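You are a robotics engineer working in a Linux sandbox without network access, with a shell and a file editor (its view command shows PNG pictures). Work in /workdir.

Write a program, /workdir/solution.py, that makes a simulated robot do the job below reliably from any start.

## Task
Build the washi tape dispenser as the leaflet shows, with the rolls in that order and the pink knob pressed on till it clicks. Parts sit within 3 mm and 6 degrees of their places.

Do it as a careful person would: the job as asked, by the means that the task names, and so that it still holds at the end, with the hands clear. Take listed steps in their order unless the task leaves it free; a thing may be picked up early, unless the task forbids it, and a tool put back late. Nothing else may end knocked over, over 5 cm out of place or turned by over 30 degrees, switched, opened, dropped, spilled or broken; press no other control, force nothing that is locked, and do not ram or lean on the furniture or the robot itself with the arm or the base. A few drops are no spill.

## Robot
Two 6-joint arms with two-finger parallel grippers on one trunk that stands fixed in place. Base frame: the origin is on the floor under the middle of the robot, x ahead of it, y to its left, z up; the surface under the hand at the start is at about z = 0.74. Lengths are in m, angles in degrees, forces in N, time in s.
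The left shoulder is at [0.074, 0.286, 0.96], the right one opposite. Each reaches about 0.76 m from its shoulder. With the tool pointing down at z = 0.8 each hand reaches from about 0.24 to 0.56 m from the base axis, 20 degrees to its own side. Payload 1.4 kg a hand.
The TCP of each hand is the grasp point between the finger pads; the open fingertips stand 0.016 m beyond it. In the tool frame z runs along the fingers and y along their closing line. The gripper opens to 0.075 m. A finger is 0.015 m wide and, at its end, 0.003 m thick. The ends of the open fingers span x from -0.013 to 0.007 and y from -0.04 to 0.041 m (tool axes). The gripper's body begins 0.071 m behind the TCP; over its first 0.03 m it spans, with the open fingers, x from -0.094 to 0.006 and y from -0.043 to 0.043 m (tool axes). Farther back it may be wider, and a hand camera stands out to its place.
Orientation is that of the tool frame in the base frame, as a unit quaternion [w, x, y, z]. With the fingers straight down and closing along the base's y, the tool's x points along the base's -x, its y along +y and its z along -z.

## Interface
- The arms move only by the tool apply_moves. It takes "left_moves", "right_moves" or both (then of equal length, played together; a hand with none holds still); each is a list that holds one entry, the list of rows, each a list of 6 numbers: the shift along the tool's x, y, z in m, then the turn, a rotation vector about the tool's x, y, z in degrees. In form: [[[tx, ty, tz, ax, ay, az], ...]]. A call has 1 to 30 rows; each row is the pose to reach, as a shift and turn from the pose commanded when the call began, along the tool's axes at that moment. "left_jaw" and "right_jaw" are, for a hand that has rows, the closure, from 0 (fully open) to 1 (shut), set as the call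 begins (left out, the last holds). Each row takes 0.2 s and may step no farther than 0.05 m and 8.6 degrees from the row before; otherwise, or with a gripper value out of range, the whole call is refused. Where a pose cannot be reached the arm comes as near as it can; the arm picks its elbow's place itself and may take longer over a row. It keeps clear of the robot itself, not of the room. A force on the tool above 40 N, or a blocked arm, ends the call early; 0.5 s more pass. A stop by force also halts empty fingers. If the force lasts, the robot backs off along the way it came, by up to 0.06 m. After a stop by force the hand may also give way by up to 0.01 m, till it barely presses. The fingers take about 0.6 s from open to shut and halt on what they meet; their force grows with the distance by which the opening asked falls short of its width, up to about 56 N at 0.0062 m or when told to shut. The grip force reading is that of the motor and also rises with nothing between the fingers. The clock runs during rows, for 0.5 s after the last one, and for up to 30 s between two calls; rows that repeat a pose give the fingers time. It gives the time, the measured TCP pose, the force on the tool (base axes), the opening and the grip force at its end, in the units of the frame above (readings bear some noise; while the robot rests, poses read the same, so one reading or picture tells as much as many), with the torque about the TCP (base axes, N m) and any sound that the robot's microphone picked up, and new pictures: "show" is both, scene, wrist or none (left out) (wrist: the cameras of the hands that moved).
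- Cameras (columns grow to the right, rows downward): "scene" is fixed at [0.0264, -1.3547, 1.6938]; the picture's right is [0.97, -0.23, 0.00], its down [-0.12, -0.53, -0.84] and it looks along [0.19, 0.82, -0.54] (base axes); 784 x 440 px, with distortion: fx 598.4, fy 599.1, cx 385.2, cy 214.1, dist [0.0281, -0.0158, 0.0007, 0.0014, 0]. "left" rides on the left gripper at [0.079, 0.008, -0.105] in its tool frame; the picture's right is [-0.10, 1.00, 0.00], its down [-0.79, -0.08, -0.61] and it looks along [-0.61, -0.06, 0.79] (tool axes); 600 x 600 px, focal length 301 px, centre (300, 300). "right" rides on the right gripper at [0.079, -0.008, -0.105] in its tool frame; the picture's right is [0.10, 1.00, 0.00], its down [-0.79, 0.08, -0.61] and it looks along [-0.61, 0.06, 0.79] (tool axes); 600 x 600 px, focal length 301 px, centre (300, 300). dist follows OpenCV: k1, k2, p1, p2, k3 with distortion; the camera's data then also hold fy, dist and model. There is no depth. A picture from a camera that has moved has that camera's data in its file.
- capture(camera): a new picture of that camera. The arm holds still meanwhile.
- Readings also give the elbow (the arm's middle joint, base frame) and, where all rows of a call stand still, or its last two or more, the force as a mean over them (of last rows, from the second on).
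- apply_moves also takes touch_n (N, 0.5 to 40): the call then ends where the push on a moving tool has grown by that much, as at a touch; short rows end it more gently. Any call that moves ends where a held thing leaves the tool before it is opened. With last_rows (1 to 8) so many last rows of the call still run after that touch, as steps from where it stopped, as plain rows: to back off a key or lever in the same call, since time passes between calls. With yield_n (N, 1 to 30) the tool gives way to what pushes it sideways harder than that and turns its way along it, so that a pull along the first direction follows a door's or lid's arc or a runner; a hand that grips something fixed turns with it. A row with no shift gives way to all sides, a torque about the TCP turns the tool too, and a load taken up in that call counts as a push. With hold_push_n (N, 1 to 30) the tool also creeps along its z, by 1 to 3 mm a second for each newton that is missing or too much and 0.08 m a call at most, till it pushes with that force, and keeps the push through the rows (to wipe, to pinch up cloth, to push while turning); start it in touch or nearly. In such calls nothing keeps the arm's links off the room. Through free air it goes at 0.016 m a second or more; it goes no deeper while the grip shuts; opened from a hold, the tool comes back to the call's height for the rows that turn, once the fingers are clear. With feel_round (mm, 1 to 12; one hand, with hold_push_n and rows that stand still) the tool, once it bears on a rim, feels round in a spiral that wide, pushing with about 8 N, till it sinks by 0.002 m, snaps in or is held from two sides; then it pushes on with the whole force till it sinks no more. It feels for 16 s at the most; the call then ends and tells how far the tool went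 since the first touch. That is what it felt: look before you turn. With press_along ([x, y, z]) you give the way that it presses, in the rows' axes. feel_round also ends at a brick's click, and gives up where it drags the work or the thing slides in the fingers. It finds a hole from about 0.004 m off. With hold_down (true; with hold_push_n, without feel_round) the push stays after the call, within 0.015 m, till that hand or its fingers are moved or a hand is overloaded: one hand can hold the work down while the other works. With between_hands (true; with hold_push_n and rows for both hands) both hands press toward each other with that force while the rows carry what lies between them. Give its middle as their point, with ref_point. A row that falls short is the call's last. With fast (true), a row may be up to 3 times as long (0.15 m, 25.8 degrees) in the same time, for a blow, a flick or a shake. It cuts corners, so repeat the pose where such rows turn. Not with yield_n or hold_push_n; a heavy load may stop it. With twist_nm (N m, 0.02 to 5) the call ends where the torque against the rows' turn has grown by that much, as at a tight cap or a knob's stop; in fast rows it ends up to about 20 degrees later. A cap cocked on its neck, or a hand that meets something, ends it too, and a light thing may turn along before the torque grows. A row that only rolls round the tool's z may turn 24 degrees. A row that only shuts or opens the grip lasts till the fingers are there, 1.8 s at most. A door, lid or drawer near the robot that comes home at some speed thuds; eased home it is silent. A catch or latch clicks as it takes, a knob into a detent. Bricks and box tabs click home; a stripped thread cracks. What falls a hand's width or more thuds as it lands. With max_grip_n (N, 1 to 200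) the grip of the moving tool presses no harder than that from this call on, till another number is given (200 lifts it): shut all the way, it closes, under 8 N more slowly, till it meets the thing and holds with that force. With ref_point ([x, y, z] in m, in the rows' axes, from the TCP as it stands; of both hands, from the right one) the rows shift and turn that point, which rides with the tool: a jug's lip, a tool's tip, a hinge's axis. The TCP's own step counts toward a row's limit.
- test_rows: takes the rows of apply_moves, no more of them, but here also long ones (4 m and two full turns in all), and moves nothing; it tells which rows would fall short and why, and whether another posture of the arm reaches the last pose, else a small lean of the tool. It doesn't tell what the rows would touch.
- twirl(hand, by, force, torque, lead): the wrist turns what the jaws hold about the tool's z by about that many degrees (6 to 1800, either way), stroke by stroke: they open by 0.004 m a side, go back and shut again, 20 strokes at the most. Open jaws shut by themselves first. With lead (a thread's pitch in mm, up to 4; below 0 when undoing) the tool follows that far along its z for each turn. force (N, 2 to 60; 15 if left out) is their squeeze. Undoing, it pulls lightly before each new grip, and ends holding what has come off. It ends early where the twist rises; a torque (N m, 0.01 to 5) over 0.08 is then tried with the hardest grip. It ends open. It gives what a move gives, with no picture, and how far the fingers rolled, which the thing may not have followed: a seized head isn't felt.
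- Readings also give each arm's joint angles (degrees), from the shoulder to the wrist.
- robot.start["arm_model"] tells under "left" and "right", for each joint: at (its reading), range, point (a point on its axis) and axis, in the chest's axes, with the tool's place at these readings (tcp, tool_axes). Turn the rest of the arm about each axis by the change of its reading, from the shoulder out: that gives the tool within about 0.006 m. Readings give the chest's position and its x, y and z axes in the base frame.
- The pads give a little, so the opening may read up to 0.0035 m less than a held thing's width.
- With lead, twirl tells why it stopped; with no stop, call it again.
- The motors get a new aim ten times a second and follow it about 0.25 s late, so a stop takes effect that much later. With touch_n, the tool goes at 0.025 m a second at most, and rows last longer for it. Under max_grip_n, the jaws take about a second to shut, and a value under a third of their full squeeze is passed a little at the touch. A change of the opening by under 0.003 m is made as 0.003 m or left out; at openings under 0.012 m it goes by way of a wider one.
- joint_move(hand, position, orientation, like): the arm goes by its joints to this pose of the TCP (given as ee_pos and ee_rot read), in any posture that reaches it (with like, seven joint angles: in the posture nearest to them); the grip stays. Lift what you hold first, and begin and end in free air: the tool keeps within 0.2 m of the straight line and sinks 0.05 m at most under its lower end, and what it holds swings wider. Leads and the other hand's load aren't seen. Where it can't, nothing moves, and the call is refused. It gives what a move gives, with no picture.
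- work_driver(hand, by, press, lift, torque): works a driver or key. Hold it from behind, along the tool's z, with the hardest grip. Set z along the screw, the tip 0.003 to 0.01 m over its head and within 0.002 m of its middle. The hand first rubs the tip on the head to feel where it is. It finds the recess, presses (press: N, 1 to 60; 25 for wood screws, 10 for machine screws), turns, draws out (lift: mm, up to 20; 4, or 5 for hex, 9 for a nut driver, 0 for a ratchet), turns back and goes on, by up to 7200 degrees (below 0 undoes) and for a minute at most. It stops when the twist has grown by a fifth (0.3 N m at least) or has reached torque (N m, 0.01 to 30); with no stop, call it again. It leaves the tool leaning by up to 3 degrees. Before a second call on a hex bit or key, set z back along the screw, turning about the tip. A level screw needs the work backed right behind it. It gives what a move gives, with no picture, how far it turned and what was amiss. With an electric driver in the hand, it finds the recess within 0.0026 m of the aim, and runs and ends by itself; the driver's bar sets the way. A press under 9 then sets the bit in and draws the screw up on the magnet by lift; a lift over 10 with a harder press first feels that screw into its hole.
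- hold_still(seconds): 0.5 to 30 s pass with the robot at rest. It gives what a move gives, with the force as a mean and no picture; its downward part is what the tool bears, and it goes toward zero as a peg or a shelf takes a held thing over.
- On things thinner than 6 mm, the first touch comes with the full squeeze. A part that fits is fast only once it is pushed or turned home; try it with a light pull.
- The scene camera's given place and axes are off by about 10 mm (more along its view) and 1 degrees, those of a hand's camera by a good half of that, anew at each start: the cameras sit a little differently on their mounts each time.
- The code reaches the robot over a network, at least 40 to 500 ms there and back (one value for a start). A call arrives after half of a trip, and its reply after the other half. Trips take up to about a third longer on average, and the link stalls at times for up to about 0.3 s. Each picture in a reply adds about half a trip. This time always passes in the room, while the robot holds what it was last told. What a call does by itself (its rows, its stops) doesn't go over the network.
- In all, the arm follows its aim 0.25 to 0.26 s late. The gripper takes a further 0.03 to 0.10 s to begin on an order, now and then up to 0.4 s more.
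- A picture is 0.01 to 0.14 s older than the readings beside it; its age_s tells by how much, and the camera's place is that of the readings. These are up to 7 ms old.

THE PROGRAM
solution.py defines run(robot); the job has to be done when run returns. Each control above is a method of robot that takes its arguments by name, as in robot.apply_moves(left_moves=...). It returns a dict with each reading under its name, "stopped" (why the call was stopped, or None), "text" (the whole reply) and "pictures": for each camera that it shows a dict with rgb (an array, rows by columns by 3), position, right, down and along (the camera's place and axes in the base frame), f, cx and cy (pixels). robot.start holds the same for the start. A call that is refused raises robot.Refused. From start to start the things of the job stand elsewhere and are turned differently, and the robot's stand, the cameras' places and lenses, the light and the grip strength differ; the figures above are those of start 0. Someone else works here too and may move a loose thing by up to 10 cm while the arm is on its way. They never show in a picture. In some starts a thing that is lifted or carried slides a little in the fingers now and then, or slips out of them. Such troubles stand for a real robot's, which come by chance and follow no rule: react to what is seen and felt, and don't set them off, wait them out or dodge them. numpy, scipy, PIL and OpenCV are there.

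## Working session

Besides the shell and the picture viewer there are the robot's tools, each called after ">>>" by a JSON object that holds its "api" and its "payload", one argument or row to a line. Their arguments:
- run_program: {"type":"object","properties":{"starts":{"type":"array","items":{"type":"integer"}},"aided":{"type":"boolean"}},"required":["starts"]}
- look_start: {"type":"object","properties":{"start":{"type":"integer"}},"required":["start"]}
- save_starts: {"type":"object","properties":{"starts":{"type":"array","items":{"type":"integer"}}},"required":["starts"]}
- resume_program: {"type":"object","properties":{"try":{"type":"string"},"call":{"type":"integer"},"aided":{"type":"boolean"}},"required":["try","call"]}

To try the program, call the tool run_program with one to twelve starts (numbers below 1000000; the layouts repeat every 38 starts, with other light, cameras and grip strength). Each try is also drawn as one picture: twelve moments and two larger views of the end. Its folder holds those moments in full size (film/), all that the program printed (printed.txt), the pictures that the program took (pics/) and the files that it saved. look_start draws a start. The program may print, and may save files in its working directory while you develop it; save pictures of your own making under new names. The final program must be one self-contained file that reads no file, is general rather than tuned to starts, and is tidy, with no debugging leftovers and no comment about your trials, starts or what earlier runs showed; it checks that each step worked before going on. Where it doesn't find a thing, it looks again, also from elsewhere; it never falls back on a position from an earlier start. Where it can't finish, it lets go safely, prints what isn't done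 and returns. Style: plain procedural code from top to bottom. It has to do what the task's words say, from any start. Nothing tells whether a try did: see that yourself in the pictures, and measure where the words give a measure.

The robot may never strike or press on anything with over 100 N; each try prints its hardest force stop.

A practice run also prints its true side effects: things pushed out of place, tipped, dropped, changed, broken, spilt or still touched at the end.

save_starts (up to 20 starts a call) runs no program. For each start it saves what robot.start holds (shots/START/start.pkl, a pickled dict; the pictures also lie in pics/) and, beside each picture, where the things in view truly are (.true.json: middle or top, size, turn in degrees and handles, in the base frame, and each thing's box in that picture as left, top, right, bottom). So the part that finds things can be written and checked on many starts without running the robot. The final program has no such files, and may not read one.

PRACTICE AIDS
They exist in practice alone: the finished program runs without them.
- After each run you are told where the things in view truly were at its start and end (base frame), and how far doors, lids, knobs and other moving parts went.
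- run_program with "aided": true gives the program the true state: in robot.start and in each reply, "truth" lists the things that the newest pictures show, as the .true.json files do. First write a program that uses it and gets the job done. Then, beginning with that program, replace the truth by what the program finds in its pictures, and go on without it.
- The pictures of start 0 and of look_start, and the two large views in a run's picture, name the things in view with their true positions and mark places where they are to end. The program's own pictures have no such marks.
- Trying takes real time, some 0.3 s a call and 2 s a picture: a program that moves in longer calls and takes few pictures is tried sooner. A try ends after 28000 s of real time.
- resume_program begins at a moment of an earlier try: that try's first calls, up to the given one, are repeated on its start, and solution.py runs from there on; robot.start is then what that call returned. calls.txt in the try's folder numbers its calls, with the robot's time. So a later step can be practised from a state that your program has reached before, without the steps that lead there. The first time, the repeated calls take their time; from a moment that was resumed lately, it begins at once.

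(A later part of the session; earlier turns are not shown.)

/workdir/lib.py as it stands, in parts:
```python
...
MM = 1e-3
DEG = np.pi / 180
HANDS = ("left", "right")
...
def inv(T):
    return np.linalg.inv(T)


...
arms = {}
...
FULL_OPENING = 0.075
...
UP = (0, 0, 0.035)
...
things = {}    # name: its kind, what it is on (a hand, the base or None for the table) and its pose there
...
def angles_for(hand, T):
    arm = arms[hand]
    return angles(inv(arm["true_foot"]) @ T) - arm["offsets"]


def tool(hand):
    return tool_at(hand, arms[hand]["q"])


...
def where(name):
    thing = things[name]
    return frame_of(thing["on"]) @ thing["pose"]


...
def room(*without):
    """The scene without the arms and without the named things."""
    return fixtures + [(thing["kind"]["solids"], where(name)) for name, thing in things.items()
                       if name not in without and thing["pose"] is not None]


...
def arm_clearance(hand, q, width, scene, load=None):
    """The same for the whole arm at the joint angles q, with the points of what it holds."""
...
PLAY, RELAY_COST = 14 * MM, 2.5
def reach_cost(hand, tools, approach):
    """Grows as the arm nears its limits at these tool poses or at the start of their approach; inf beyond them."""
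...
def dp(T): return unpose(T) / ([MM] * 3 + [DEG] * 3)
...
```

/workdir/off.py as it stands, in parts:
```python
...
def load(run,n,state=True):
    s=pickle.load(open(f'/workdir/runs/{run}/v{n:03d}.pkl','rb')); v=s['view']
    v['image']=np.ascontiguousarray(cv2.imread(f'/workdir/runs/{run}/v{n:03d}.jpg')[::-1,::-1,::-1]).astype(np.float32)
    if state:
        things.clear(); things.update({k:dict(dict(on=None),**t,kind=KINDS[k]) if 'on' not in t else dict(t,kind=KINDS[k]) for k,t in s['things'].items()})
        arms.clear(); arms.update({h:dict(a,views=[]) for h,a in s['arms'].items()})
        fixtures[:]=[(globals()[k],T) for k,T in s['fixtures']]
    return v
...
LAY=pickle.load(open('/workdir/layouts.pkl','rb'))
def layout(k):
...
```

View /workdir/v/m.jpg

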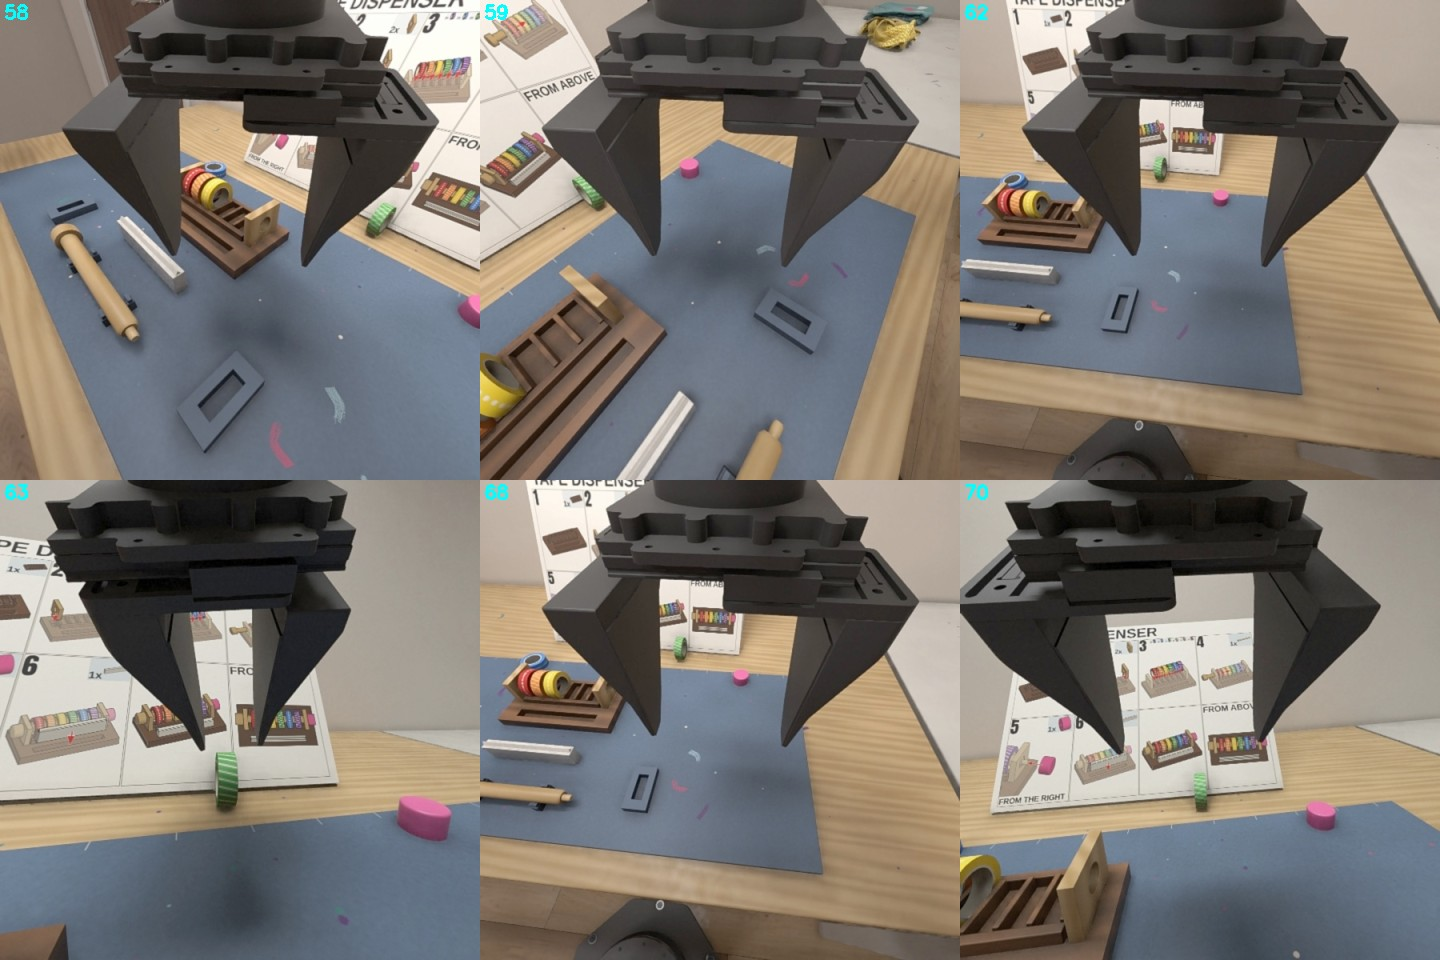

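```bash
cd /workdir && grep -B9 -A3 "no clear way" runs/028_start5/log.txt | cut -c1-150; sed -n '/^\[248 /,/^\[286 /p' runs/028_start5/log.txt | cut -c1-150 | head -40; awk '$1>=262 && $1<=267' runs/028_start5/moves.txt
```

```text
[84 167s 167r] grip red 0.91 [ 1.73  0.29 -1.89  0.02 -1.39  0.01]
[85 168s 169r] set down [-0.81 -1.    1.25  0.37  0.4  -0.25]
[87 171s 171r] plan red left 9 0.13 1.31 None
[91 182s 179r] VIEW 32 left
[91 182s 179r] measure red 0.98 1.0 0.76 [-0.89  0.51 -0.08] [ 6.84 -1.25  2.57]
[93 184s 181r] VIEW 33 left
[93 184s 181r] measure red 0.85 1.0 0.76 [-0.98  0.57 -0.8 ] [-1.8  -1.56 -0.07]
[94 185s 182r] at grasp [-0.32 -0.33 -1.14 -0.03 -0.08  0.05]
[95 188s 185r] width 14.7 15.0
[96 190s 187r] FAILED no clear way
[101 197s 196r] VIEW 34 left
[101 197s 196r] grip red 0.8 [ 1.4  -0.33 -0.63 -0.6  -0.   -0.32]
[101 197s 196r] grip wide red 0.82 [ 2.86 -0.28 -0.97 -0.65 -2.26 -0.24]
[248 483s 467r] set down [ 1.71 -1.91  2.97 -0.53 -0.03 -0.1 ]
[250 486s 469r] plan purple left 9 0.27 1.34 None
[253 492s 473r] VIEW 70 left
[253 492s 473r] measure purple 0.69 1.0 0.46 [-3.09 -0.01 -0.17] [-3.9  -0.21  0.51]
[256 495s 476r] at grasp [-0.86 -0.5   0.56  0.02 -0.21 -0.14]
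[257 498s 480r] width 14.7 15.0
[260 504s 489r] still moving [ 0.15 -0.18  0.47 -0.26 -0.11 -0.06]
[261 505s 491r] still moving [ 0.09  0.25 -0.74  0.67  0.14  0.03]
[262 506s 492r] still moving [-0.17 -0.23  0.52 -0.4  -0.06 -0.03]
[263 507s 494r] VIEW 71 left
[263 507s 494r] grip purple 0.81 [-1.19  0.16  0.59  0.7   0.03 -0.18]
[263 507s 494r] grip wide purple 0.72 [-1.25 -0.01  1.49  0.54 -1.4  -0.5 ]
[266 511s 502r] FAILED the arm fell short
[270 518s 510r] VIEW 72 left
[270 518s 510r] grip purple 0.72 [-0.74 -0.55 -0.65 -1.02 -0.12  0.53]
[270 518s 510r] grip wide purple 0.84 [-1.74 -0.46 -3.63 -1.28 -0.2   0.18]
[271 520s 512r] set down [ 0.35 -0.75  1.91  0.1  -0.24  0.17]
[273 522s 515r] plan purple left 9 0.04 1.34 None
[276 525s 518r] VIEW 73 left
[276 525s 518r] measure purple 0.88 1.0 0.51 [-1.17  2.01 -0.79] [0.24 0.02 1.34]
[278 528s 519r] at grasp [ 0.57  0.01  0.57 -0.03 -0.17  0.07]
[279 530s 522r] width 14.7 15.0
[282 536s 528r] VIEW 74 left
[282 536s 528r] grip purple 0.64 [ 0.48 -0.17  0.48 -0.2  -0.   -0.23]
[282 536s 528r] grip wide purple 0.7 [ 0.87 -0.23  0.45 -0.31  0.76  0.15]
[285 540s 534r] FAILED the arm fell short
[289 547s 541r] VIEW 75 left
[289 547s 541r] grip purple 0.74 [ 0.29 -0.35 -1.43 -1.28  0.06  0.44]
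[289 547s 541r] grip wide purple 0.66 [ 1.3  -0.43 -0.76 -1.3  -2.81  0.56]
[290 548s 542r] set down [ 0.62  0.19  1.51 -0.01 -0.29  0.03]
[292 550s 544r] plan purple left 9 0.04 1.34 None
[295 554s 546r] VIEW 76 left
[295 554s 546r] measure purple 0.66 1.0 0.53 [-0.75  1.37 -0.6 ] [ 0.25 -0.47  0.38]
[296 555s 547r] at grasp [ 0.9  -0.44 -0.12 -0.23  0.31 -0.04]
[297 558s 549r] width 14.7 15.0
[300 563s 554r] VIEW 77 left
[300 563s 554r] grip purple 0.72 [ 0.28 -0.31 -0.36 -0.17  0.   -0.03]
[300 563s 554r] grip wide purple 0.66 [-0.55 -0.26 -1.54 -0.15  2.64  0.05]
[303 567s 560r] FAILED the arm fell short
[307 574s 568r] VIEW 78 left
262 left -38.53 63.54 39.98 78.74 2.36 33.3 0.16 0.11 -0.26 0.22 -0.14 -0.07 -3.0 3.0 -1.1 0.01 -0.02 0.0 413.19 -27.58 838.25 14.7 16.6
263 left -38.57 63.69 39.71 78.9 2.31 33.36 0.2 -0.04 0.01 0.06 -0.09 -0.13 -3.0 2.4 -0.7 0.02 -0.02 0.02 413.2 -27.82 838.14 14.7 15.9
264 left -31.23 39.9 80.91 53.96 8.51 24.86 0.28 2.19 -0.39 -4.67 0.33 -0.15 -7.1 2.5 6.2 0.06 -0.02 0.09 422.98 65.51 846.39 14.7 16.9
265 left -31.18 40.47 80.61 54.8 8.42 24.67 0.24 1.63 -0.1 -5.51 0.42 0.04 -5.5 0.3 5.6 0.08 0.03 0.07 420.43 67.43 843.55 14.7 16.0
```

```bash
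cd /workdir && sed -n '/plan left cheek/,/plan right cheek/p' runs/028_start6/log.txt | grep -v "VIEW\|wide" | cut -c1-130 | awk 'NR<26 || NR>58'
```

```text
[45 82s 87r] plan left cheek left 1 0.05 0.72 None
[49 104s 100r] measure left cheek 0.94 1.0 0.99 [1.35 0.39 0.13] [ 0.81  0.47 -0.27]
[50 105s 101r] at grasp [-0.61 -1.32  0.3  -0.19 -0.07  0.03]
[51 107s 104r] width 9.3 10.0
[54 110s 109r] grip left cheek 0.99 [ 0.4  -0.46 -0.03 -0.47  0.14  0.21]
[56 113s 112r] base 1.0 [-0.23  0.89 -0.02  0.07  0.25 -0.06]
[56 113s 112r] grip left cheek 0.35 [ 0.32  0.41  0.99  0.21 -0.04 -0.17]
[58 118s 121r] base 1.0 [-0.87 -0.44 -0.46 -0.11  0.31 -0.06]
[58 118s 121r] down left cheek 0.0 [ 1.43  0.72 12.88] [-1.8  1.3  6. ]
[61 122s 126r] grip left cheek 0.74 [ 1.32  0.18  1.33  0.41 -2.04  0.29]
[64 125s 132r] base 1.0 [ 0.53  0.51  0.51  0.12 -0.22  0.03]
[64 125s 132r] grip left cheek 0.91 [ 0.42 -0.15 -0.49  1.68  0.68  0.7 ]
[66 130s 139r] base 1.0 [-0.82 -0.36 -0.49 -0.13  0.24 -0.09]
[66 130s 139r] down left cheek 0.0 [ 0.83  0.81 10.54] [-2.1  0.5  3.7]
[69 134s 144r] grip left cheek 0.89 [-0.28 -0.09  0.3  -0.35 -0.79  0.89]
[71 136s 147r] base 1.0 [ 1.59  1.2   0.69  0.11 -0.21  0.22]
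[71 136s 147r] grip left cheek 0.89 [ 0.03  0.09 -0.    0.59  0.48 -0.49]
[73 141s 155r] base 1.0 [-1.63 -0.78 -0.69 -0.09  0.25 -0.21]
[73 141s 155r] down left cheek 0.5 [ 1.89  1.48 10.15] [-1.7 -0.3  4.4]
[76 145s 161r] grip left cheek 0.83 [-0.18 -0.44  0.27 -0.78 -0.52  1.12]
[78 148s 164r] base 1.0 [ 0.81 -0.    0.61  0.09 -0.24  0.08]
[78 148s 164r] grip left cheek 0.83 [ 0.41 -0.   -0.54  0.39  0.81 -0.31]
[80 153s 173r] base 1.0 [-0.2   0.56  0.07 -0.02  0.21  0.03]
[80 153s 173r] down left cheek -0.5 [-0.43 -1.5   2.7 ] [-1.4  1.5  1.5]
[83 156s 179r] grip left cheek 0.96 [-0.34 -0.29  0.41 -0.67 -0.8   0.96]
[130 234s 279r] down left cheek -1.5 [ 0.81 -1.36  8.62] [-1.3  0.7  3.6]
[133 238s 284r] grip left cheek 0.97 [-0.   -0.02  0.   -0.    0.01  0.04]
[136 242s 287r] base 1.0 [ 0.44  0.15  0.29  0.1  -0.25 -0.02]
[136 242s 287r] grip left cheek 0.87 [ 0.09  0.31 -0.13  0.71  0.41 -1.03]
[138 247s 293r] base 1.0 [-0.07  0.74 -0.15 -0.04  0.21  0.08]
[138 247s 293r] down left cheek 0.0 [ 0.24 -1.56  2.55] [-0.3 -0.7  0.3]
[139 248s 295r] FAILED the left cheek does not go in
[144 254s 300r] still moving [-0.01 -0.12  0.45 -0.31  0.08 -0.04]
[145 255s 302r] grip left cheek 0.9 [ 0.04 -0.18 -0.02 -0.76 -0.33  0.82]
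[146 256s 303r] set down [-0.51  0.59 -0.47 -0.03 -0.25  0.22]
[148 259s 304r] plan left cheek left 2 0.04 0.26 None
[151 262s 307r] measure left cheek 0.85 1.0 0.99 [1.14 0.29 3.22] [1.28 1.25 0.26]
[152 264s 307r] at grasp [ 1.02 -0.72 -0.43  0.15  0.16  0.01]
[153 266s 309r] width 9.3 10.0
[156 270s 312r] grip left cheek 0.98 [-0.22 -0.49 -0.03 -0.77 -0.07  0.19]
[158 272s 315r] base 0.99 [ 0.48 -0.57  0.17  0.12 -0.76  0.24]
[158 272s 315r] grip left cheek 0.57 [ 0.29 -0.35 -0.26 -1.06  0.15  1.46]
[160 277s 321r] base 0.98 [-0.36  0.17 -0.06 -0.04  0.16 -0.04]
[160 277s 321r] down left cheek 0.0 [ 0.61  0.36 -1.31] [-0.9 -0.5  1.7]
[163 280s 323r] base 0.93 [-0.14 -0.55  0.56 -0.25  0.22 -0.08]
[163 280s 323r] measure left cheek 0.71 1.0 0.98 [-2.22 -0.22  0.57] [-0.2  -0.54 -0.56]
[163 280s 323r] seated left cheek 0.71 [-0.2  -0.54 -0.56 -2.23 -0.23  0.56]
[163 280s 323r] STATE 163
[163 280s 323r] plan right cheek right 1 0.04 0.53 None
```

```bash
cd /workdir && grep "down left cheek" runs/028_start6/log.txt | cut -c1-100; grep -B2 "down left cheek" runs/028_start6/log.txt | grep VIEW | tr '\n' ' '; echo; awk '$1>=282 && $1<=286' runs/028_start5/moves.txt;  awk '$1>=300 && $1<=304' runs/028_start5/moves.txt; python3 - <<'E'
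exec(open('off.py').read())
v=load('028_start5',74); print({h:(a['offsets']/DEG,dp(inv(a['foot'])@a['true_foot'])) for h,a in arms.items()}); print(dp(tool('right')), arms['right']['q']/DEG)
E
```

```text
[58 118s 121r] down left cheek 0.0 [ 1.43  0.72 12.88] [-1.8  1.3  6. ]
[66 130s 139r] down left cheek 0.0 [ 0.83  0.81 10.54] [-2.1  0.5  3.7]
[73 141s 155r] down left cheek 0.5 [ 1.89  1.48 10.15] [-1.7 -0.3  4.4]
[80 153s 173r] down left cheek -0.5 [-0.43 -1.5   2.7 ] [-1.4  1.5  1.5]
[88 165s 189r] down left cheek 0.0 [ 0.28 -1.28  8.4 ] [-1.5  0.8  3.7]
[95 176s 203r] down left cheek 1.0 [1.22 0.67 9.88] [-2.   0.6  3.9]
[102 188s 217r] down left cheek -1.0 [ 0.88 -1.49  9.86] [-1.9  0.6  4.1]
[109 200s 232r] down left cheek 0.5 [ 0.55 -1.22 10.3 ] [-1.9  0.3  3.7]
[116 211s 249r] down left cheek -0.5 [-0.22 -1.71  3.14] [-2.1  0.9  0.1]
[123 223s 266r] down left cheek 1.5 [0.99 1.5  9.75] [0.  1.  3.7]
[130 234s 279r] down left cheek -1.5 [ 0.81 -1.36  8.62] [-1.3  0.7  3.6]
[138 247s 293r] down left cheek 0.0 [ 0.24 -1.56  2.55] [-0.3 -0.7  0.3]
[160 277s 321r] down left cheek 0.0 [ 0.61  0.36 -1.31] [-0.9 -0.5  1.7]
[58 118s 121r] VIEW 23 left [66 130s 139r] VIEW 26 left [73 141s 155r] VIEW 29 left [80 153s 173r] VIEW 32 left [88 165s 189r] VIEW 35 left [95 176s 203r] VIEW 38 left [102 188s 217r] VIEW 41 left [109 200s 232r] VIEW 44 left [116 211s 249r] VIEW 47 left [123 223s 266r] VIEW 50 left [130 234s 279r] VIEW 53 left [138 247s 293r] VIEW 56 left [160 277s 321r] VIEW 61 left 
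282 left -38.63 62.36 41.11 78.26 2.37 33.42 0.1 0.5 -0.18 0.33 0.26 0.4 -0.1 -0.2 0.4 -0.01 0.03 0.01 411.47 -29.2 843.06 14.7 16.1
283 left -31.06 38.88 81.23 52.74 7.39 24.39 0.41 2.57 0.02 -3.93 0.54 -0.07 -2.4 0.8 9.8 0.12 -0.03 0.04 426.44 61.21 852.6 15.0 17.2
284 left -31.04 38.94 82.24 52.79 7.3 24.21 0.39 2.51 -0.99 -3.98 0.62 0.11 -4.9 1.7 4.2 0.05 0.04 0.05 421.46 64.49 847.76 14.7 16.4
300 left -38.67 62.66 40.59 78.43 2.45 33.28 0.19 0.43 -0.01 0.26 0.2 0.49 0.1 0.0 -0.1 0.01 0.01 0.0 412.17 -29.59 842.77 14.7 16.3
301 left -30.94 39.26 81.28 52.35 6.97 24.41 0.35 2.39 -0.07 -3.73 0.99 0.05 -2.5 0.9 8.0 0.09 -0.02 0.01 426.86 60.64 849.71 14.7 16.4
302 left -30.92 39.36 81.76 52.39 6.91 24.43 0.33 2.29 -0.55 -3.76 1.05 0.03 -5.4 0.4 5.6 0.06 0.01 0.06 424.33 62.24 846.88 14.7 15.7
{'left': (array([-1.74,  0.19, -0.44, -4.57, -0.49,  4.71]), array([-3.22,  1.81,  2.3 ,  0.23, -0.11, -0.03])), 'right': (array([-1.99,  0.42,  0.22,  2.28, -1.34, -1.59]), array([ 3.22, -1.82,  2.47, -0.89, -0.26, -0.03]))}
[ 265.45 -474.67  975.59   -5.74 -176.9     0.47] [-32.79   9.07  97.12  73.97   0.03  32.68]
```

View /workdir/runs/028_start5/film.png

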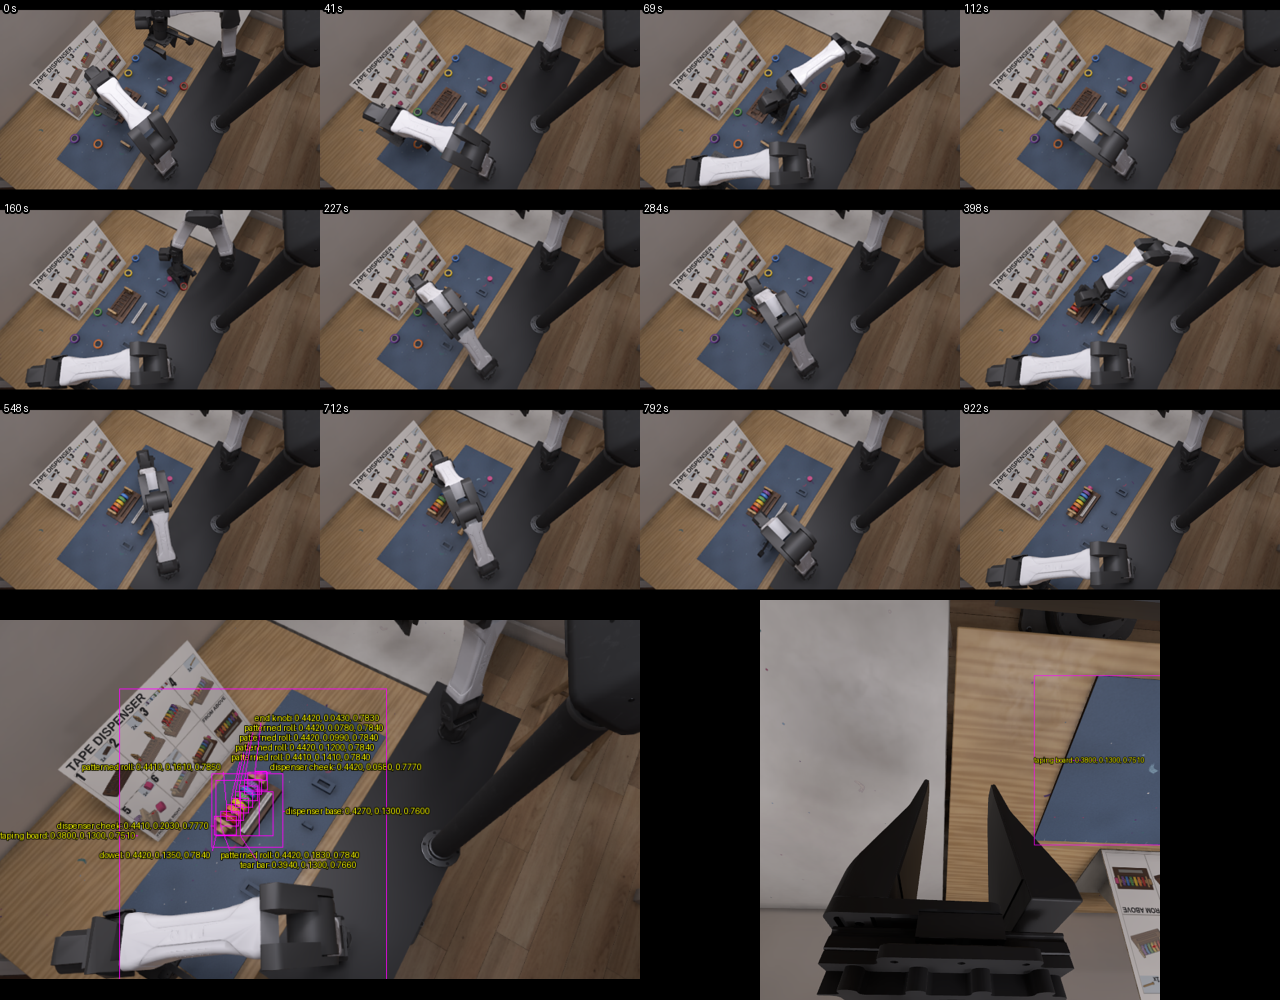

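```bash
cd /workdir && python3 show.py 028_start6 3 2.4 22:200,270,400,470 23:200,270,400,470 32:200,270,400,470 21:200,270,400,470 56r:200,270,400,470 61r:200,270,400,470; cp v/m.jpg v/m1.jpg; sed -n '/^\[432 /,/^\[617 /p' runs/028_start6/log.txt | grep -v " base \|wide" | cut -c1-140 | awk 'NR<32 || NR>75' | head -64
```

```text
[432 750s 777r] TEXT right ['stopped in row 9 (right hand): the held thing left the tool; the commanded pose is now the measured one']
[432 750s 777r] FAILED the knob slipped out of the fingers
[439 759s 781r] VIEW 135 right
[439 759s 781r] measure knob 0.65 1.0 0.99 [  0.27  -0.04 -10.1 ] [-1.83 -0.84  0.3 ]
[439 759s 781r] measure knob 0.9 1.0 0.98 [  0.12 -11.49  -2.45] [-0.73 -2.19  5.86]
[439 759s 781r] spot knob 0.82 [ 195.94 -173.07  754.61]
[439 759s 781r] plan knob right 0 0.27 5.9 [ 460.   -270.    754.75  -90.     -0.     -0.  ]
[442 763s 784r] VIEW 136 right
[442 763s 784r] measure knob 0.75 1.0 0.97 [0.77 0.39 0.22] [-2.35 -0.05  1.72]
[443 764s 785r] at grasp [-0.42 -0.14  0.28  0.03 -0.07  0.34]
[444 766s 787r] width 27.3 28.5
[447 772s 793r] VIEW 137 right
[447 772s 793r] grip knob 0.93 [ 0.23 -0.39 -0.78  0.01 -0.2   0.  ]
[448 773s 795r] set down [ 0.41 -0.38  4.68 -0.73 -0.2   0.27]
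[450 775s 797r] plan knob right 5 0.09 1.76 None
[453 781s 800r] VIEW 138 right
[453 781s 800r] measure knob 1.0 1.0 0.81 [ 0.31 -0.72  0.02] [ 1.79  1.35 -3.14]
[454 783s 801r] at grasp [ 0.2   0.65 -0.43  0.11  0.34 -0.06]
[455 785s 802r] width 27.4 28.5
[458 791s 810r] still moving [ 0.02 -0.21  0.34 -0.47 -0.07 -0.29]
[459 792s 811r] VIEW 139 right
[459 792s 811r] grip knob 0.99 [ 0.44 -0.11 -0.26 -0.14  1.27  0.12]
[463 798s 817r] VIEW 140 left
[471 807s 828r] still moving [ 0.05 -0.25  0.33 -0.44 -0.24 -0.28]
[472 808s 830r] VIEW 141 right
[472 808s 830r] grip knob 0.92 [ 0.37 -0.1  -0.59 -0.07 -0.28  0.06]
[472 808s 830r] peg 0.55 [ 0.14  0.3   0.   -0.    0.    0.  ]
[476 813s 838r] peck 0.0 0.0 [ 0.19 -7.59 -1.58] 0.59
[478 817s 844r] peck 0.0 0.5 [ 1.03 -7.41  0.7 ] 0.69
[481 822s 850r] peck 0.0 -0.5 [-0.22 -6.92  0.03] 0.89
[485 827s 858r] peck 0.0 1.5 [ 0.63 -6.91 -0.04] 1.32
[589 970s 1068r] VIEW 148 right
[589 970s 1068r] measure knob 0.91 1.0 0.8 [-0.38 -1.18  0.03] [-0.04  0.09 -0.08]
[590 971s 1069r] at grasp [-0.57  0.81  1.14  0.18  0.04 -0.06]
[591 973s 1071r] width 27.4 28.5
[594 979s 1078r] still moving [ 0.02 -0.26  0.41 -0.54 -0.11 -0.38]
[595 980s 1079r] VIEW 149 right
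[595 980s 1079r] grip knob 0.98 [ 0.3  -0.14 -1.   -0.25  1.84  0.21]
[599 987s 1085r] VIEW 150 left
[604 993s 1092r] VIEW 151 right
[604 993s 1092r] grip knob 0.92 [ 0.34 -0.06 -0.54 -0.11 -0.07  0.1 ]
[604 993s 1092r] peg 0.38 [-0.02 -0.72  0.01 -0.    0.   -0.  ]
[608 998s 1100r] peck 0.0 0.0 [ 0.14 -3.56 -0.8 ] 0.0
[609 1001s 1103r] push 8 [-0.47 -1.72 -0.87] [-0.3  8.3  2.4] [ 0.9 -8.9  1.1]
[610 1003s 1106r] push 12 [-0.86 -0.99 -0.4 ] [-2.7 11.7  2.5] [ -0.1 -10.6   0.1]
[611 1005s 1109r] push 16 [-1.2   0.03 -0.31] [ 0.6 14.9  1.8] [ -0.7 -16.2   1.6]
[612 1007s 1112r] push 20 [-1.78  0.93 -0.34] [-0.6 16.8  1.9] [ -0.5 -18.4   2.1]
[613 1009s 1116r] push 24 [-1.95  1.89 -0.23] [ 0.3 21.4  2. ] [  0.7 -23.1   1.6]
[614 1011s 1120r] push 28 [-2.21  3.37 -0.07] [-0.9 26.6  2.4] [  0.5 -25.8   2.8]
[615 1013s 1123r] push 32 [-2.94  4.84 -0.09] [ 1.3 28.8  2.9] [  1.9 -28.3   4.1]
[616 1015s 1126r] TEXT left ['stopped in row 7 (left hand): the arm was blocked; the commanded pose is now the measured one']
[616 1015s 1126r] TEXT right ['stopped in row 7 (left hand): the arm was blocked; the commanded pose is now the measured one']
[616 1015s 1126r] FAILED stopped while pressing: stopped in row 7 (left hand): the arm was blocked; the commanded pose is now the measured o
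[624 1029s 1145r] VIEW 152 right
[624 1029s 1145r] grip knob 1.0 [-2.08  0.09  0.59 -0.02  1.01  0.02]
[625 1030s 1147r] set down [-0.27 -0.25  0.84 -0.39 -0.26 -0.01]
[627 1032s 1149r] plan knob right 5 0.22 1.76 None
[630 1035s 1151r] VIEW 153 right
[630 1035s 1151r] measure knob 0.94 1.0 0.82 [-0.12 -0.89  0.02] [-0.17  0.3  -0.02]
[632 1037s 1152r] at grasp [ 0.18  0.02  0.02  0.08 -0.04  0.21]
[633 1039s 1153r] width 27.4 28.5
[636 1046s 1160r] still moving [ 0.01 -0.19  0.33 -0.43 -0.06 -0.3 ]
[637 1046s 1161r] VIEW 154 right
[637 1046s 1161r] grip knob 0.97 [-0.61 -0.31 -1.32 -0.56  1.57  0.48]
```

View /workdir/v/m1.jpg

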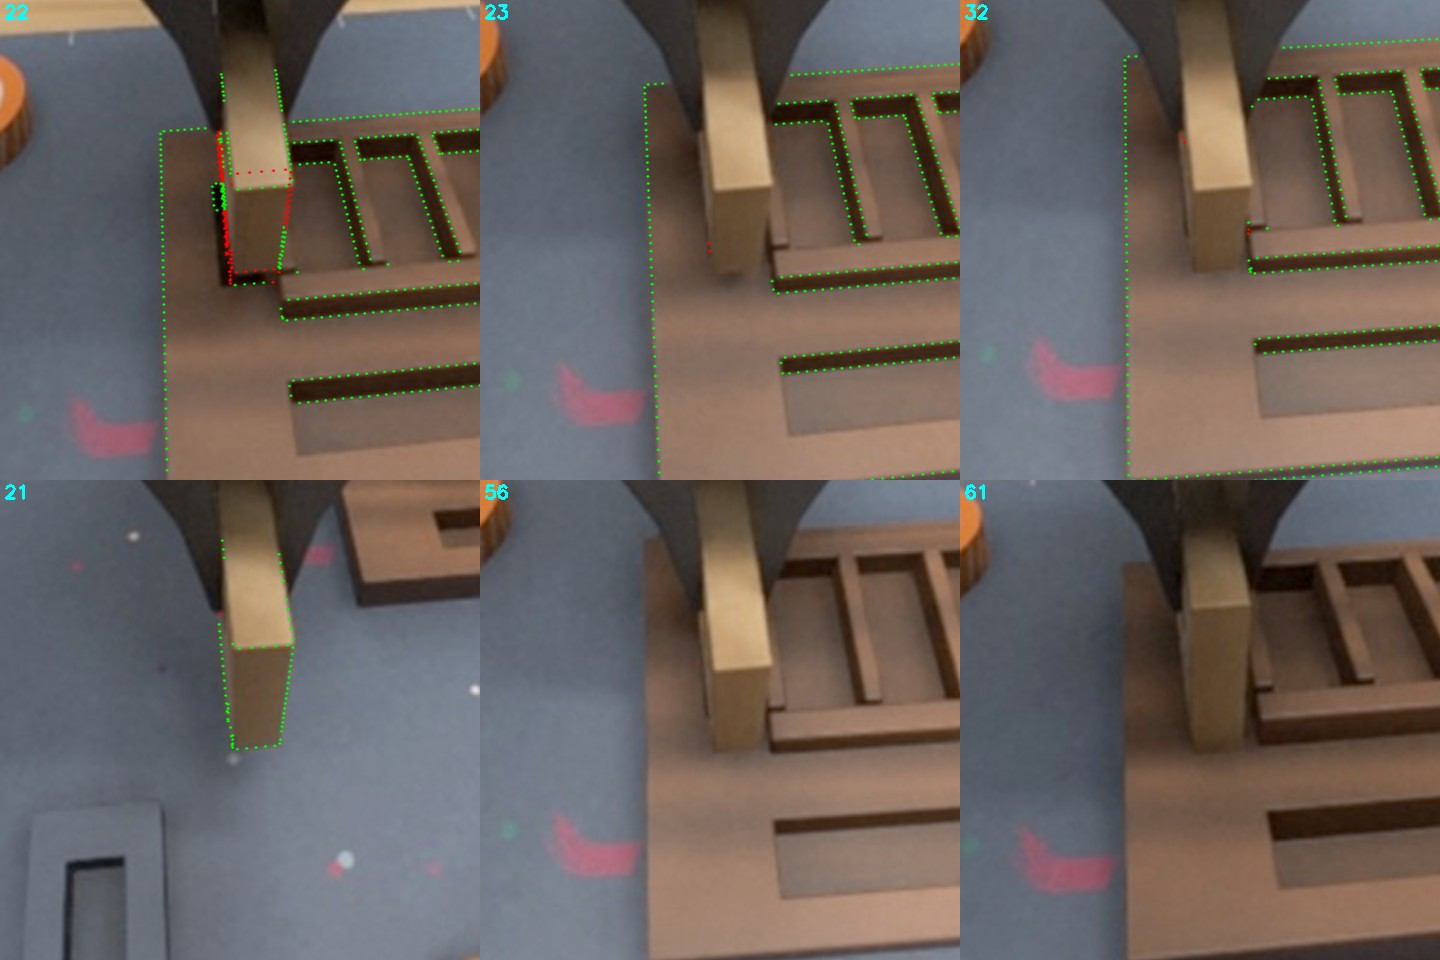

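```bash
cd /workdir && python3 show.py 028_start6 3 2 135r:180,260,420,500 136r:180,230,420,470 138r:180,230,420,470 139r:180,230,420,470 141:180,230,420,470 151:180,230,420,470; grep "peck\|peg" runs/028_start3/log.txt | cut -c1-100
```

```text
[320 641s 640r] peg 0.65 [ 0.86 -1.63 -0.01  0.   -0.    0.02]
[324 647s 649r] peck 0.0 0.0 [  1.84 -10.22  -1.52] 0.21
[328 653s 657r] peck 0.0 0.5 [-0.69 -9.69 -2.33] 0.41
[332 659s 664r] peck 0.0 -0.5 [ 0.08 -9.42 -2.68] 0.82
[336 664s 673r] peck 0.0 1.5 [ 0.39 -8.85  1.6 ] 1.16
[338 667s 677r] peg 0.51 [ 0.59 -0.1  -0.   -0.    0.    0.01]
[342 673s 686r] peck 0.0 0.0 [ 0.31 -9.11 -1.24] 1.02
[346 679s 694r] peck 1.0 0.0 [ 0.81 -8.91 -2.17] 0.98
[350 685s 703r] peck -1.0 0.0 [ 0.11 -8.8   0.07] 0.9
[354 690s 710r] peck 0.0 -1.5 [ 0.78 -8.68 -1.51] 0.9
[356 693s 714r] peg 0.57 [ 0.55  1.9   0.05 -0.   -0.    0.01]
[360 699s 723r] peck 0.0 0.0 [ 2.26 -8.55  0.58] 1.0
[362 703s 729r] peck 1.0 1.0 [ 2.66 -8.25  0.19] 1.0
[366 709s 737r] peck -1.0 1.0 [-0.46 -8.16  0.62] 1.3
[370 715s 745r] peck 0.0 2.5 [-0.46 -8.18  0.76] 1.2
[374 720s 755r] peck 0.0 -2.5 [ 0.86 -8.07 -3.77] 1.3
[376 723s 759r] peg 0.55 [ 0.7   0.74  0.02 -0.   -0.    0.01]
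[380 730s 769r] peck 0.0 0.0 [ 1.14 -8.07 -0.72] 1.3
[382 734s 775r] peck 0.0 0.5 [ 1.25 -7.87 -0.47] 1.29
[386 740s 782r] peck 0.0 -0.5 [ 1.23 -7.78 -2.15] 1.3
[390 746s 790r] peck 0.0 1.5 [-0.88 -7.57 -2.3 ] 1.3
[392 748s 794r] peg 0.7 [ 1.22  0.76  0.03 -0.   -0.    0.02]
[396 754s 802r] peck 0.0 0.0 [ 1.37 -7.69  0.19] 1.3
[400 761s 810r] peck 1.0 0.0 [ 3.94 -7.76  0.89] 1.6
[404 766s 820r] peck -1.0 0.0 [-0.13 -7.87 -1.05] 1.6
[408 772s 828r] peck 0.0 -1.5 [ 0.83 -7.91 -3.26] 1.6
[410 774s 831r] peg 0.5 [ 0.83  1.11  0.02 -0.    0.    0.01]
[414 781s 841r] peck 0.0 0.0 [ 1.8  -7.46  0.62] 1.7
[418 787s 851r] peck 1.0 1.0 [ 1.32 -7.25 -0.4 ] 1.7
[421 792s 859r] peck -1.0 1.0 [-0.08 -2.56  2.01] 1.92
```

View /workdir/v/m.jpg

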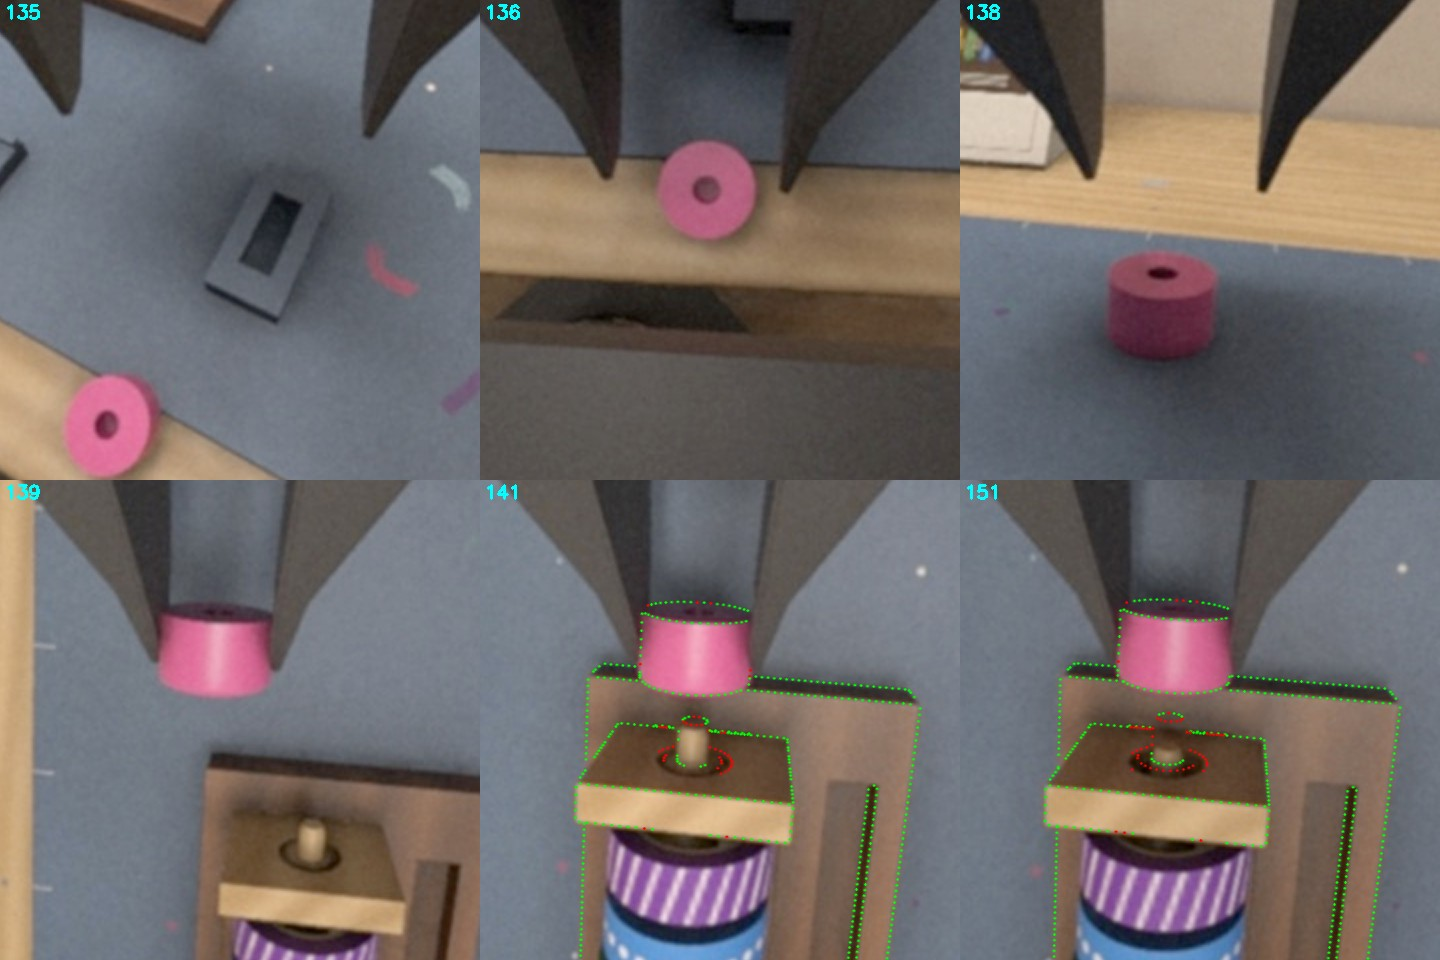

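```bash
cd /workdir && cat /tmp/plan.py; grep -h -B4 snap runs/028_start{1,3,5}/log.txt | grep "push\|peck" | cut -c1-100; grep -h "peck" runs/028_start{1,5}/log.txt; python3 - <<'E'
exec(open('off.py').read())
for k in range(38):
    L=LAY[k]; get=lambda n:[t for t in L if t['name']==n]
    d=np.array(get('dowel')[0]['centre']); B=d+[.163,-.001,0]
    lf=get('tape dispenser leaflet')
    far=[(t['name'][-4:],np.round(np.array(t['centre'][:2])-B[:2],2).tolist()) for t in L if t['name'] in('patterned roll','tear bar','end knob') and (np.hypot(t['centre'][0]-.074,abs(t['centre'][1])-.286)>.6 or t['centre'][0]<.22)]
    print(k,B[:2].round(3),[(np.round(np.array(t['centre'])-[*B[:2],0],3).tolist(),t['yaw'],t.get('size')) for t in lf],far)
E
```

```text
exec(open('/workdir/off.py').read())
def log(*a):
    global LAST; LAST=a
for k in (map(int,sys.argv[1:]) if sys.argv[1:] else sorted(LAY)):
    layout(k); out=[]; t0=time.time()
    for name,G in GOALS.items():
        if things[name]['pose'] is None: continue
        s=name[:3]+':'
        for i in range(4):
            try: hand,hold,stop=plan(name,where('base')@G)
            except Failed: s+='FAIL'; break
            s+=f"{hand[0].upper()}{LAST[3]}"
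            if stop is None: s+=f"({LAST[4]:.1f},{LAST[5]:.1f})"; break
            s+=f"({LAST[4]:.1f})>"; record(name,stop)
        record(name,where('base')@G,'base'); out.append(s)
    print(k,' '.join(out),f"{time.time()-t0:.0f}s",flush=True)
[341 704s 673r] peck 0.0 0.0 [-0.2  -2.21 -0.21] -0.14
[342 707s 677r] push 8 [-0.88  0.8   0.48] [-0.3  8.   1.4] [-0.5 -8.4  1.5]
[343 710s 680r] push 12 [-1.07  2.21  0.77] [-0.3 11.5  1.4] [  0.2 -12.5   2.5]
[344 712s 684r] push 16 [-1.24  3.82  1.04] [ 1.  15.8  2.6] [ -0.3 -15.8   2.2]
[418 787s 851r] peck 1.0 1.0 [ 1.32 -7.25 -0.4 ] 1.7
[421 792s 859r] peck -1.0 1.0 [-0.08 -2.56  2.01] 1.92
[422 795s 864r] push 8 [-1.24  2.4   2.5 ] [-0.7  7.1  1.3] [-1.  -8.   0.9]
[423 797s 867r] push 12 [-2.06  3.91  1.98] [ 0.2 11.7  1.7] [ -0.5 -11.9   1. ]
[493 864s 856r] peck 0.0 0.0 [-0.05 -2.58 -0.95] 0.21
[494 867s 860r] push 8 [-2.53  4.02  1.31] [0.8 5.8 0.1] [-0.9 -6.1  0.3]
[495 869s 865r] push 12 [-3.29  4.69  1.5 ] [0.2 9.6 0.1] [ -1.3 -11.2   0.7]
[496 871s 869r] push 16 [-3.33  5.28  1.57] [ 0.4 12.4  0.4] [ -0.9 -14.2   1.9]
[341 704s 673r] peck 0.0 0.0 [-0.2  -2.21 -0.21] -0.14
[493 864s 856r] peck 0.0 0.0 [-0.05 -2.58 -0.95] 0.21
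0 [0.43 0.03] [([0.273, -0.09, 0.873], -86.0, [0.42, 0.193, 0.265])] [('knob', [-0.22, -0.0])]
1 [0.53 0.08] [] [('knob', [0.1, -0.08])]
2 [0.48 0.08] [] []
3 [ 0.53 -0.02] [] []
4 [ 0.58 -0.07] [] [('roll', [0.1, 0.01])]
5 [0.43 0.13] [([0.244, -0.015, 0.873], -91.0, [0.42, 0.193, 0.265])] [('roll', [-0.22, -0.26])]
6 [ 0.43 -0.02] [] [(' bar', [-0.23, 0.03])]
7 [ 0.53 -0.07] [] []
8 [0.58 0.13] [] []
9 [ 0.53 -0.02] [] [('roll', [0.1, 0.02])]
10 [0.53 0.13] [] [('knob', [0.09, -0.12])]
11 [0.48 0.08] [] []
12 [ 0.48 -0.02] [] []
13 [ 0.43 -0.02] [] []
14 [0.58 0.13] [] [('roll', [0.07, -0.2]), ('roll', [0.1, 0.18])]
15 [0.48 0.08] [([0.254, 0.073, 0.873], -85.0, [0.42, 0.193, 0.265])] []
16 [0.53 0.03] [] []
17 [0.48 0.03] [] []
18 [0.48 0.08] [] []
19 [0.48 0.08] [([0.237, -0.015, 0.873], -89.0, [0.42, 0.193, 0.265])] []
20 [0.48 0.03] [] []
21 [0.48 0.03] [] []
22 [0.48 0.03] [] []
23 [0.63 0.08] [] [('roll', [0.09, 0.03]), ('roll', [0.11, 0.22])]
24 [0.58 0.13] [] [('roll', [0.11, -0.17]), ('roll', [0.09, -0.27]), ('roll', [0.11, 0.2])]
25 [ 0.58 -0.07] [] [('roll', [0.1, -0.1])]
26 [0.53 0.13] [] [('roll', [0.09, -0.15])]
27 [0.48 0.08] [] []
28 [0.43 0.08] [([0.272, -0.054, 0.873], -90.0, [0.42, 0.193, 0.265])] [(' bar', [-0.21, -0.27])]
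29 [ 0.63 -0.02] [] [('roll', [0.11, 0.27]), (' bar', [0.11, 0.1])]
30 [0.48 0.08] [] []
31 [ 0.48 -0.07] [] []
32 [ 0.48 -0.02] [] []
33 [0.53 0.08] [([0.247, 0.136, 0.873], -91.0, [0.42, 0.193, 0.265])] [('roll', [0.1, -0.07])]
34 [ 0.58 -0.02] [] []
35 [ 0.48 -0.02] [] []
36 [ 0.48 -0.02] [] []
37 [ 0.53 -0.02] [] [(' bar', [0.11, -0.06])]
```

```bash
cd /workdir && ls runs/028_start4/*.pkl | grep -v state | tail -1; python3 - <<'E'
exec(open('off.py').read())
import glob
n=int(sorted(glob.glob('runs/028_start4/v*.pkl'))[-1][-7:-4]); v=load('028_start4',n)
print(dp(where('base')),dp(where('blue')),{h:(a['offsets']/DEG) for h,a in arms.items()})
what=things['blue']['kind']; T=where('blue')
for hand in HANDS:
  for g,hold in enumerate(what['grasps']):
    tools=T@what['symmetries']@hold['tool']; c=reach_cost(hand,tools,UP); ok=np.isfinite(c)
    if ok.any():
        q=angles_for(hand,tools[ok]); sc=room('blue')
        gaps=np.array([arm_clearance(hand,q,min(hold['width']+PLAY,FULL_OPENING),[s]) for s in sc])
        b=gaps.min(0).argmax(); print(hand,g,ok.sum(),(np.sort(gaps.min(0))[::-1][:4]/MM).round(1),'cost',c[ok][b].round(1),'rank',(c[ok]<c[ok][b]).sum(),'by',gaps[:,b].argmin(),dp(tools[ok][b])[3:],q[b]/DEG)
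print([k for k,t in things.items() if k!='blue' and t['pose'] is not None],len(fixtures))
E
```

```text
runs/028_start4/v061.pkl
[577.71 -77.69 746.99   0.09  -0.41  -0.65] [673.63 -67.9  753.23 -89.53   1.8   -2.14] {'left': array([-0.45,  0.4 , -1.05, -0.28,  0.24, -0.18]), 'right': array([-1.27,  0.07,  0.13,  1.04,  0.67,  2.75])}
right 5 2 [-0.2 -7.1] cost 0.6 rank 1 by 16 [-15.04 139.03   6.06] [ 23.    76.19  38.1   24.3   -6.12 -10.23]
right 6 4 [ -4.6  -4.8  -9.7 -11.6] cost 0.2 rank 3 by 9 [  3.18 134.75  -0.69] [ 25.67  73.56  45.56  17.43 -18.89 -22.89]
right 7 6 [ -8.2  -9.7 -15.9 -16.2] cost 0.1 rank 3 by 7 [  3.09 129.75  -0.81] [ 26.31  69.65  56.78   5.29 -21.01 -21.72]
right 8 6 [-11.6 -15.4 -15.5 -16. ] cost 0.1 rank 4 by 16 [-61.91 112.92  31.94] [14.54 73.6  50.47  9.28 34.17 26.45]
['base', 'dowel', 'left cheek', 'right cheek', 'bar', 'knob', 'red', 'orange', 'yellow', 'green', 'purple'] 7
```

```bash
cd /workdir && cat > /tmp/why.py <<'E'
exec(open('/workdir/off.py').read())
def why(name):
    what=things[name]['kind']; T=where(name); sc=room(name)
    names=['platform','table','board','leaflet']+['fix']*(len(fixtures)-4)+[k for k,t in things.items() if k!=name and t['pose'] is not None]
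    print(name,dp(T))
    for hand in HANDS:
      for g,hold in enumerate(what['grasps']):
        tools=T@what['symmetries']@hold['tool']; c=reach_cost(hand,tools,UP); ok=np.isfinite(c)
        if ok.any():
            q=angles_for(hand,tools[ok])
            gaps=np.array([arm_clearance(hand,q,min(hold['width']+PLAY,FULL_OPENING),[s]) for s in sc])
            b=gaps.min(0).argmax(); print(' ',hand,g,ok.sum(),(np.sort(gaps.min(0))[::-1][:3]/MM).round(1),'cost',c[ok][b].round(1),names[gaps[:,b].argmin()],q[b]/DEG)
E
python3 - <<'E'
exec(open('/tmp/why.py').read())
for k,n in ((23,'green'),(29,'bar'),(6,'bar')):
    layout(k); print(k); why(n)
for k in (6,29,28,37): print([t for t in LAY[k] if t['name']=='tear bar'])
E
```

```text
23
green [720. 106. 753. -90.  -0.  -0.]
  left 7 3 [ -5.7 -15.4 -15.5] cost 0.9 base [-19.41  81.15  33.57  16.94  14.75  12.76]
  left 8 4 [ -5.9 -13.2 -14.7] cost 1.2 board [-10.77  83.38  30.89  17.04 -27.07 -21.79]
29
bar [737.  83. 760.   0.   0.  19.]
6
bar [192.     6.   747.     0.79  90.    -0.79]
  left 30 1 [-13.3] cost 0.6 platform [-73.11  62.35  68.01  68.74   6.03 -16.87]
  left 31 1 [-12.7] cost 0.1 platform [-70.56  43.08  98.21  38.72   0.   -20.44]
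  left 32 1 [-14.4] cost 0.1 platform [-66.85  29.92 122.45   9.27  -8.04 -22.84]
  left 33 1 [-24.5] cost 0.1 platform [-61.88  25.47 142.43 -24.14 -18.23 -23.11]
  left 38 1 [-11.9] cost 0.2 platform [-69.4   47.72  97.77  53.21   7.23 -20.41]
  left 39 1 [-11.3] cost 0.1 platform [-65.65  31.22 120.24  28.54   0.   -25.35]
  left 40 1 [-12.9] cost 0.1 platform [-59.91  19.37 140.35   2.97 -10.17 -29.53]
  left 41 1 [-30.] cost 0.4 platform [-51.73  17.23 157.47 -27.71 -24.01 -32.06]
  right 34 1 [-10.2] cost 0.2 platform [69.72 49.76 93.63 55.56 -6.48 18.19]
  right 35 1 [-10.7] cost 0.1 platform [ 66.47  32.89 117.2   29.9   -0.    22.53]
  right 36 1 [-13.7] cost 0.1 platform [ 61.5   20.72 138.23   3.15   9.09  26.06]
  right 37 1 [-32.] cost 0.4 platform [ 54.42  18.25 156.27 -29.16  21.4   27.84]
  right 42 1 [-8.8] cost 1.0 platform [72.96 65.67 61.27 72.34 -5.42 15.12]
  right 43 1 [-9.3] cost 0.1 platform [70.73 45.22 94.11 40.66 -0.   18.27]
  right 44 1 [-14.8] cost 0.1 platform [ 67.51  31.59 119.48  10.22   7.2   20.3 ]
  right 45 1 [-24.5] cost 0.1 platform [ 63.21  26.73 140.19 -23.99  16.24  20.32]
[{'name': 'tear bar', 'centre': [0.192, 0.006, 0.747], 'size': [0.13, 0.014, 0.033], 'yaw': -91.0, 'tilt': 90, 'foot_top_z': [0.74, 0.754], 'box': [159, 45, 318, 104]}]
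[{'name': 'tear bar', 'centre': [0.737, 0.083, 0.762], 'size': [0.13, 0.014, 0.033], 'yaw': -71.0, 'tilt': 0, 'foot_top_z': [0.746, 0.779]}]
[{'name': 'tear bar', 'centre': [0.217, -0.186, 0.762], 'size': [0.13, 0.014, 0.033], 'yaw': 65.0, 'tilt': 0, 'foot_top_z': [0.746, 0.779]}]
[{'name': 'tear bar', 'centre': [0.638, -0.076, 0.762], 'size': [0.13, 0.014, 0.033], 'yaw': -108.0, 'tilt': 0, 'foot_top_z': [0.746, 0.779], 'box': [20, 385, 108, 415]}]
```

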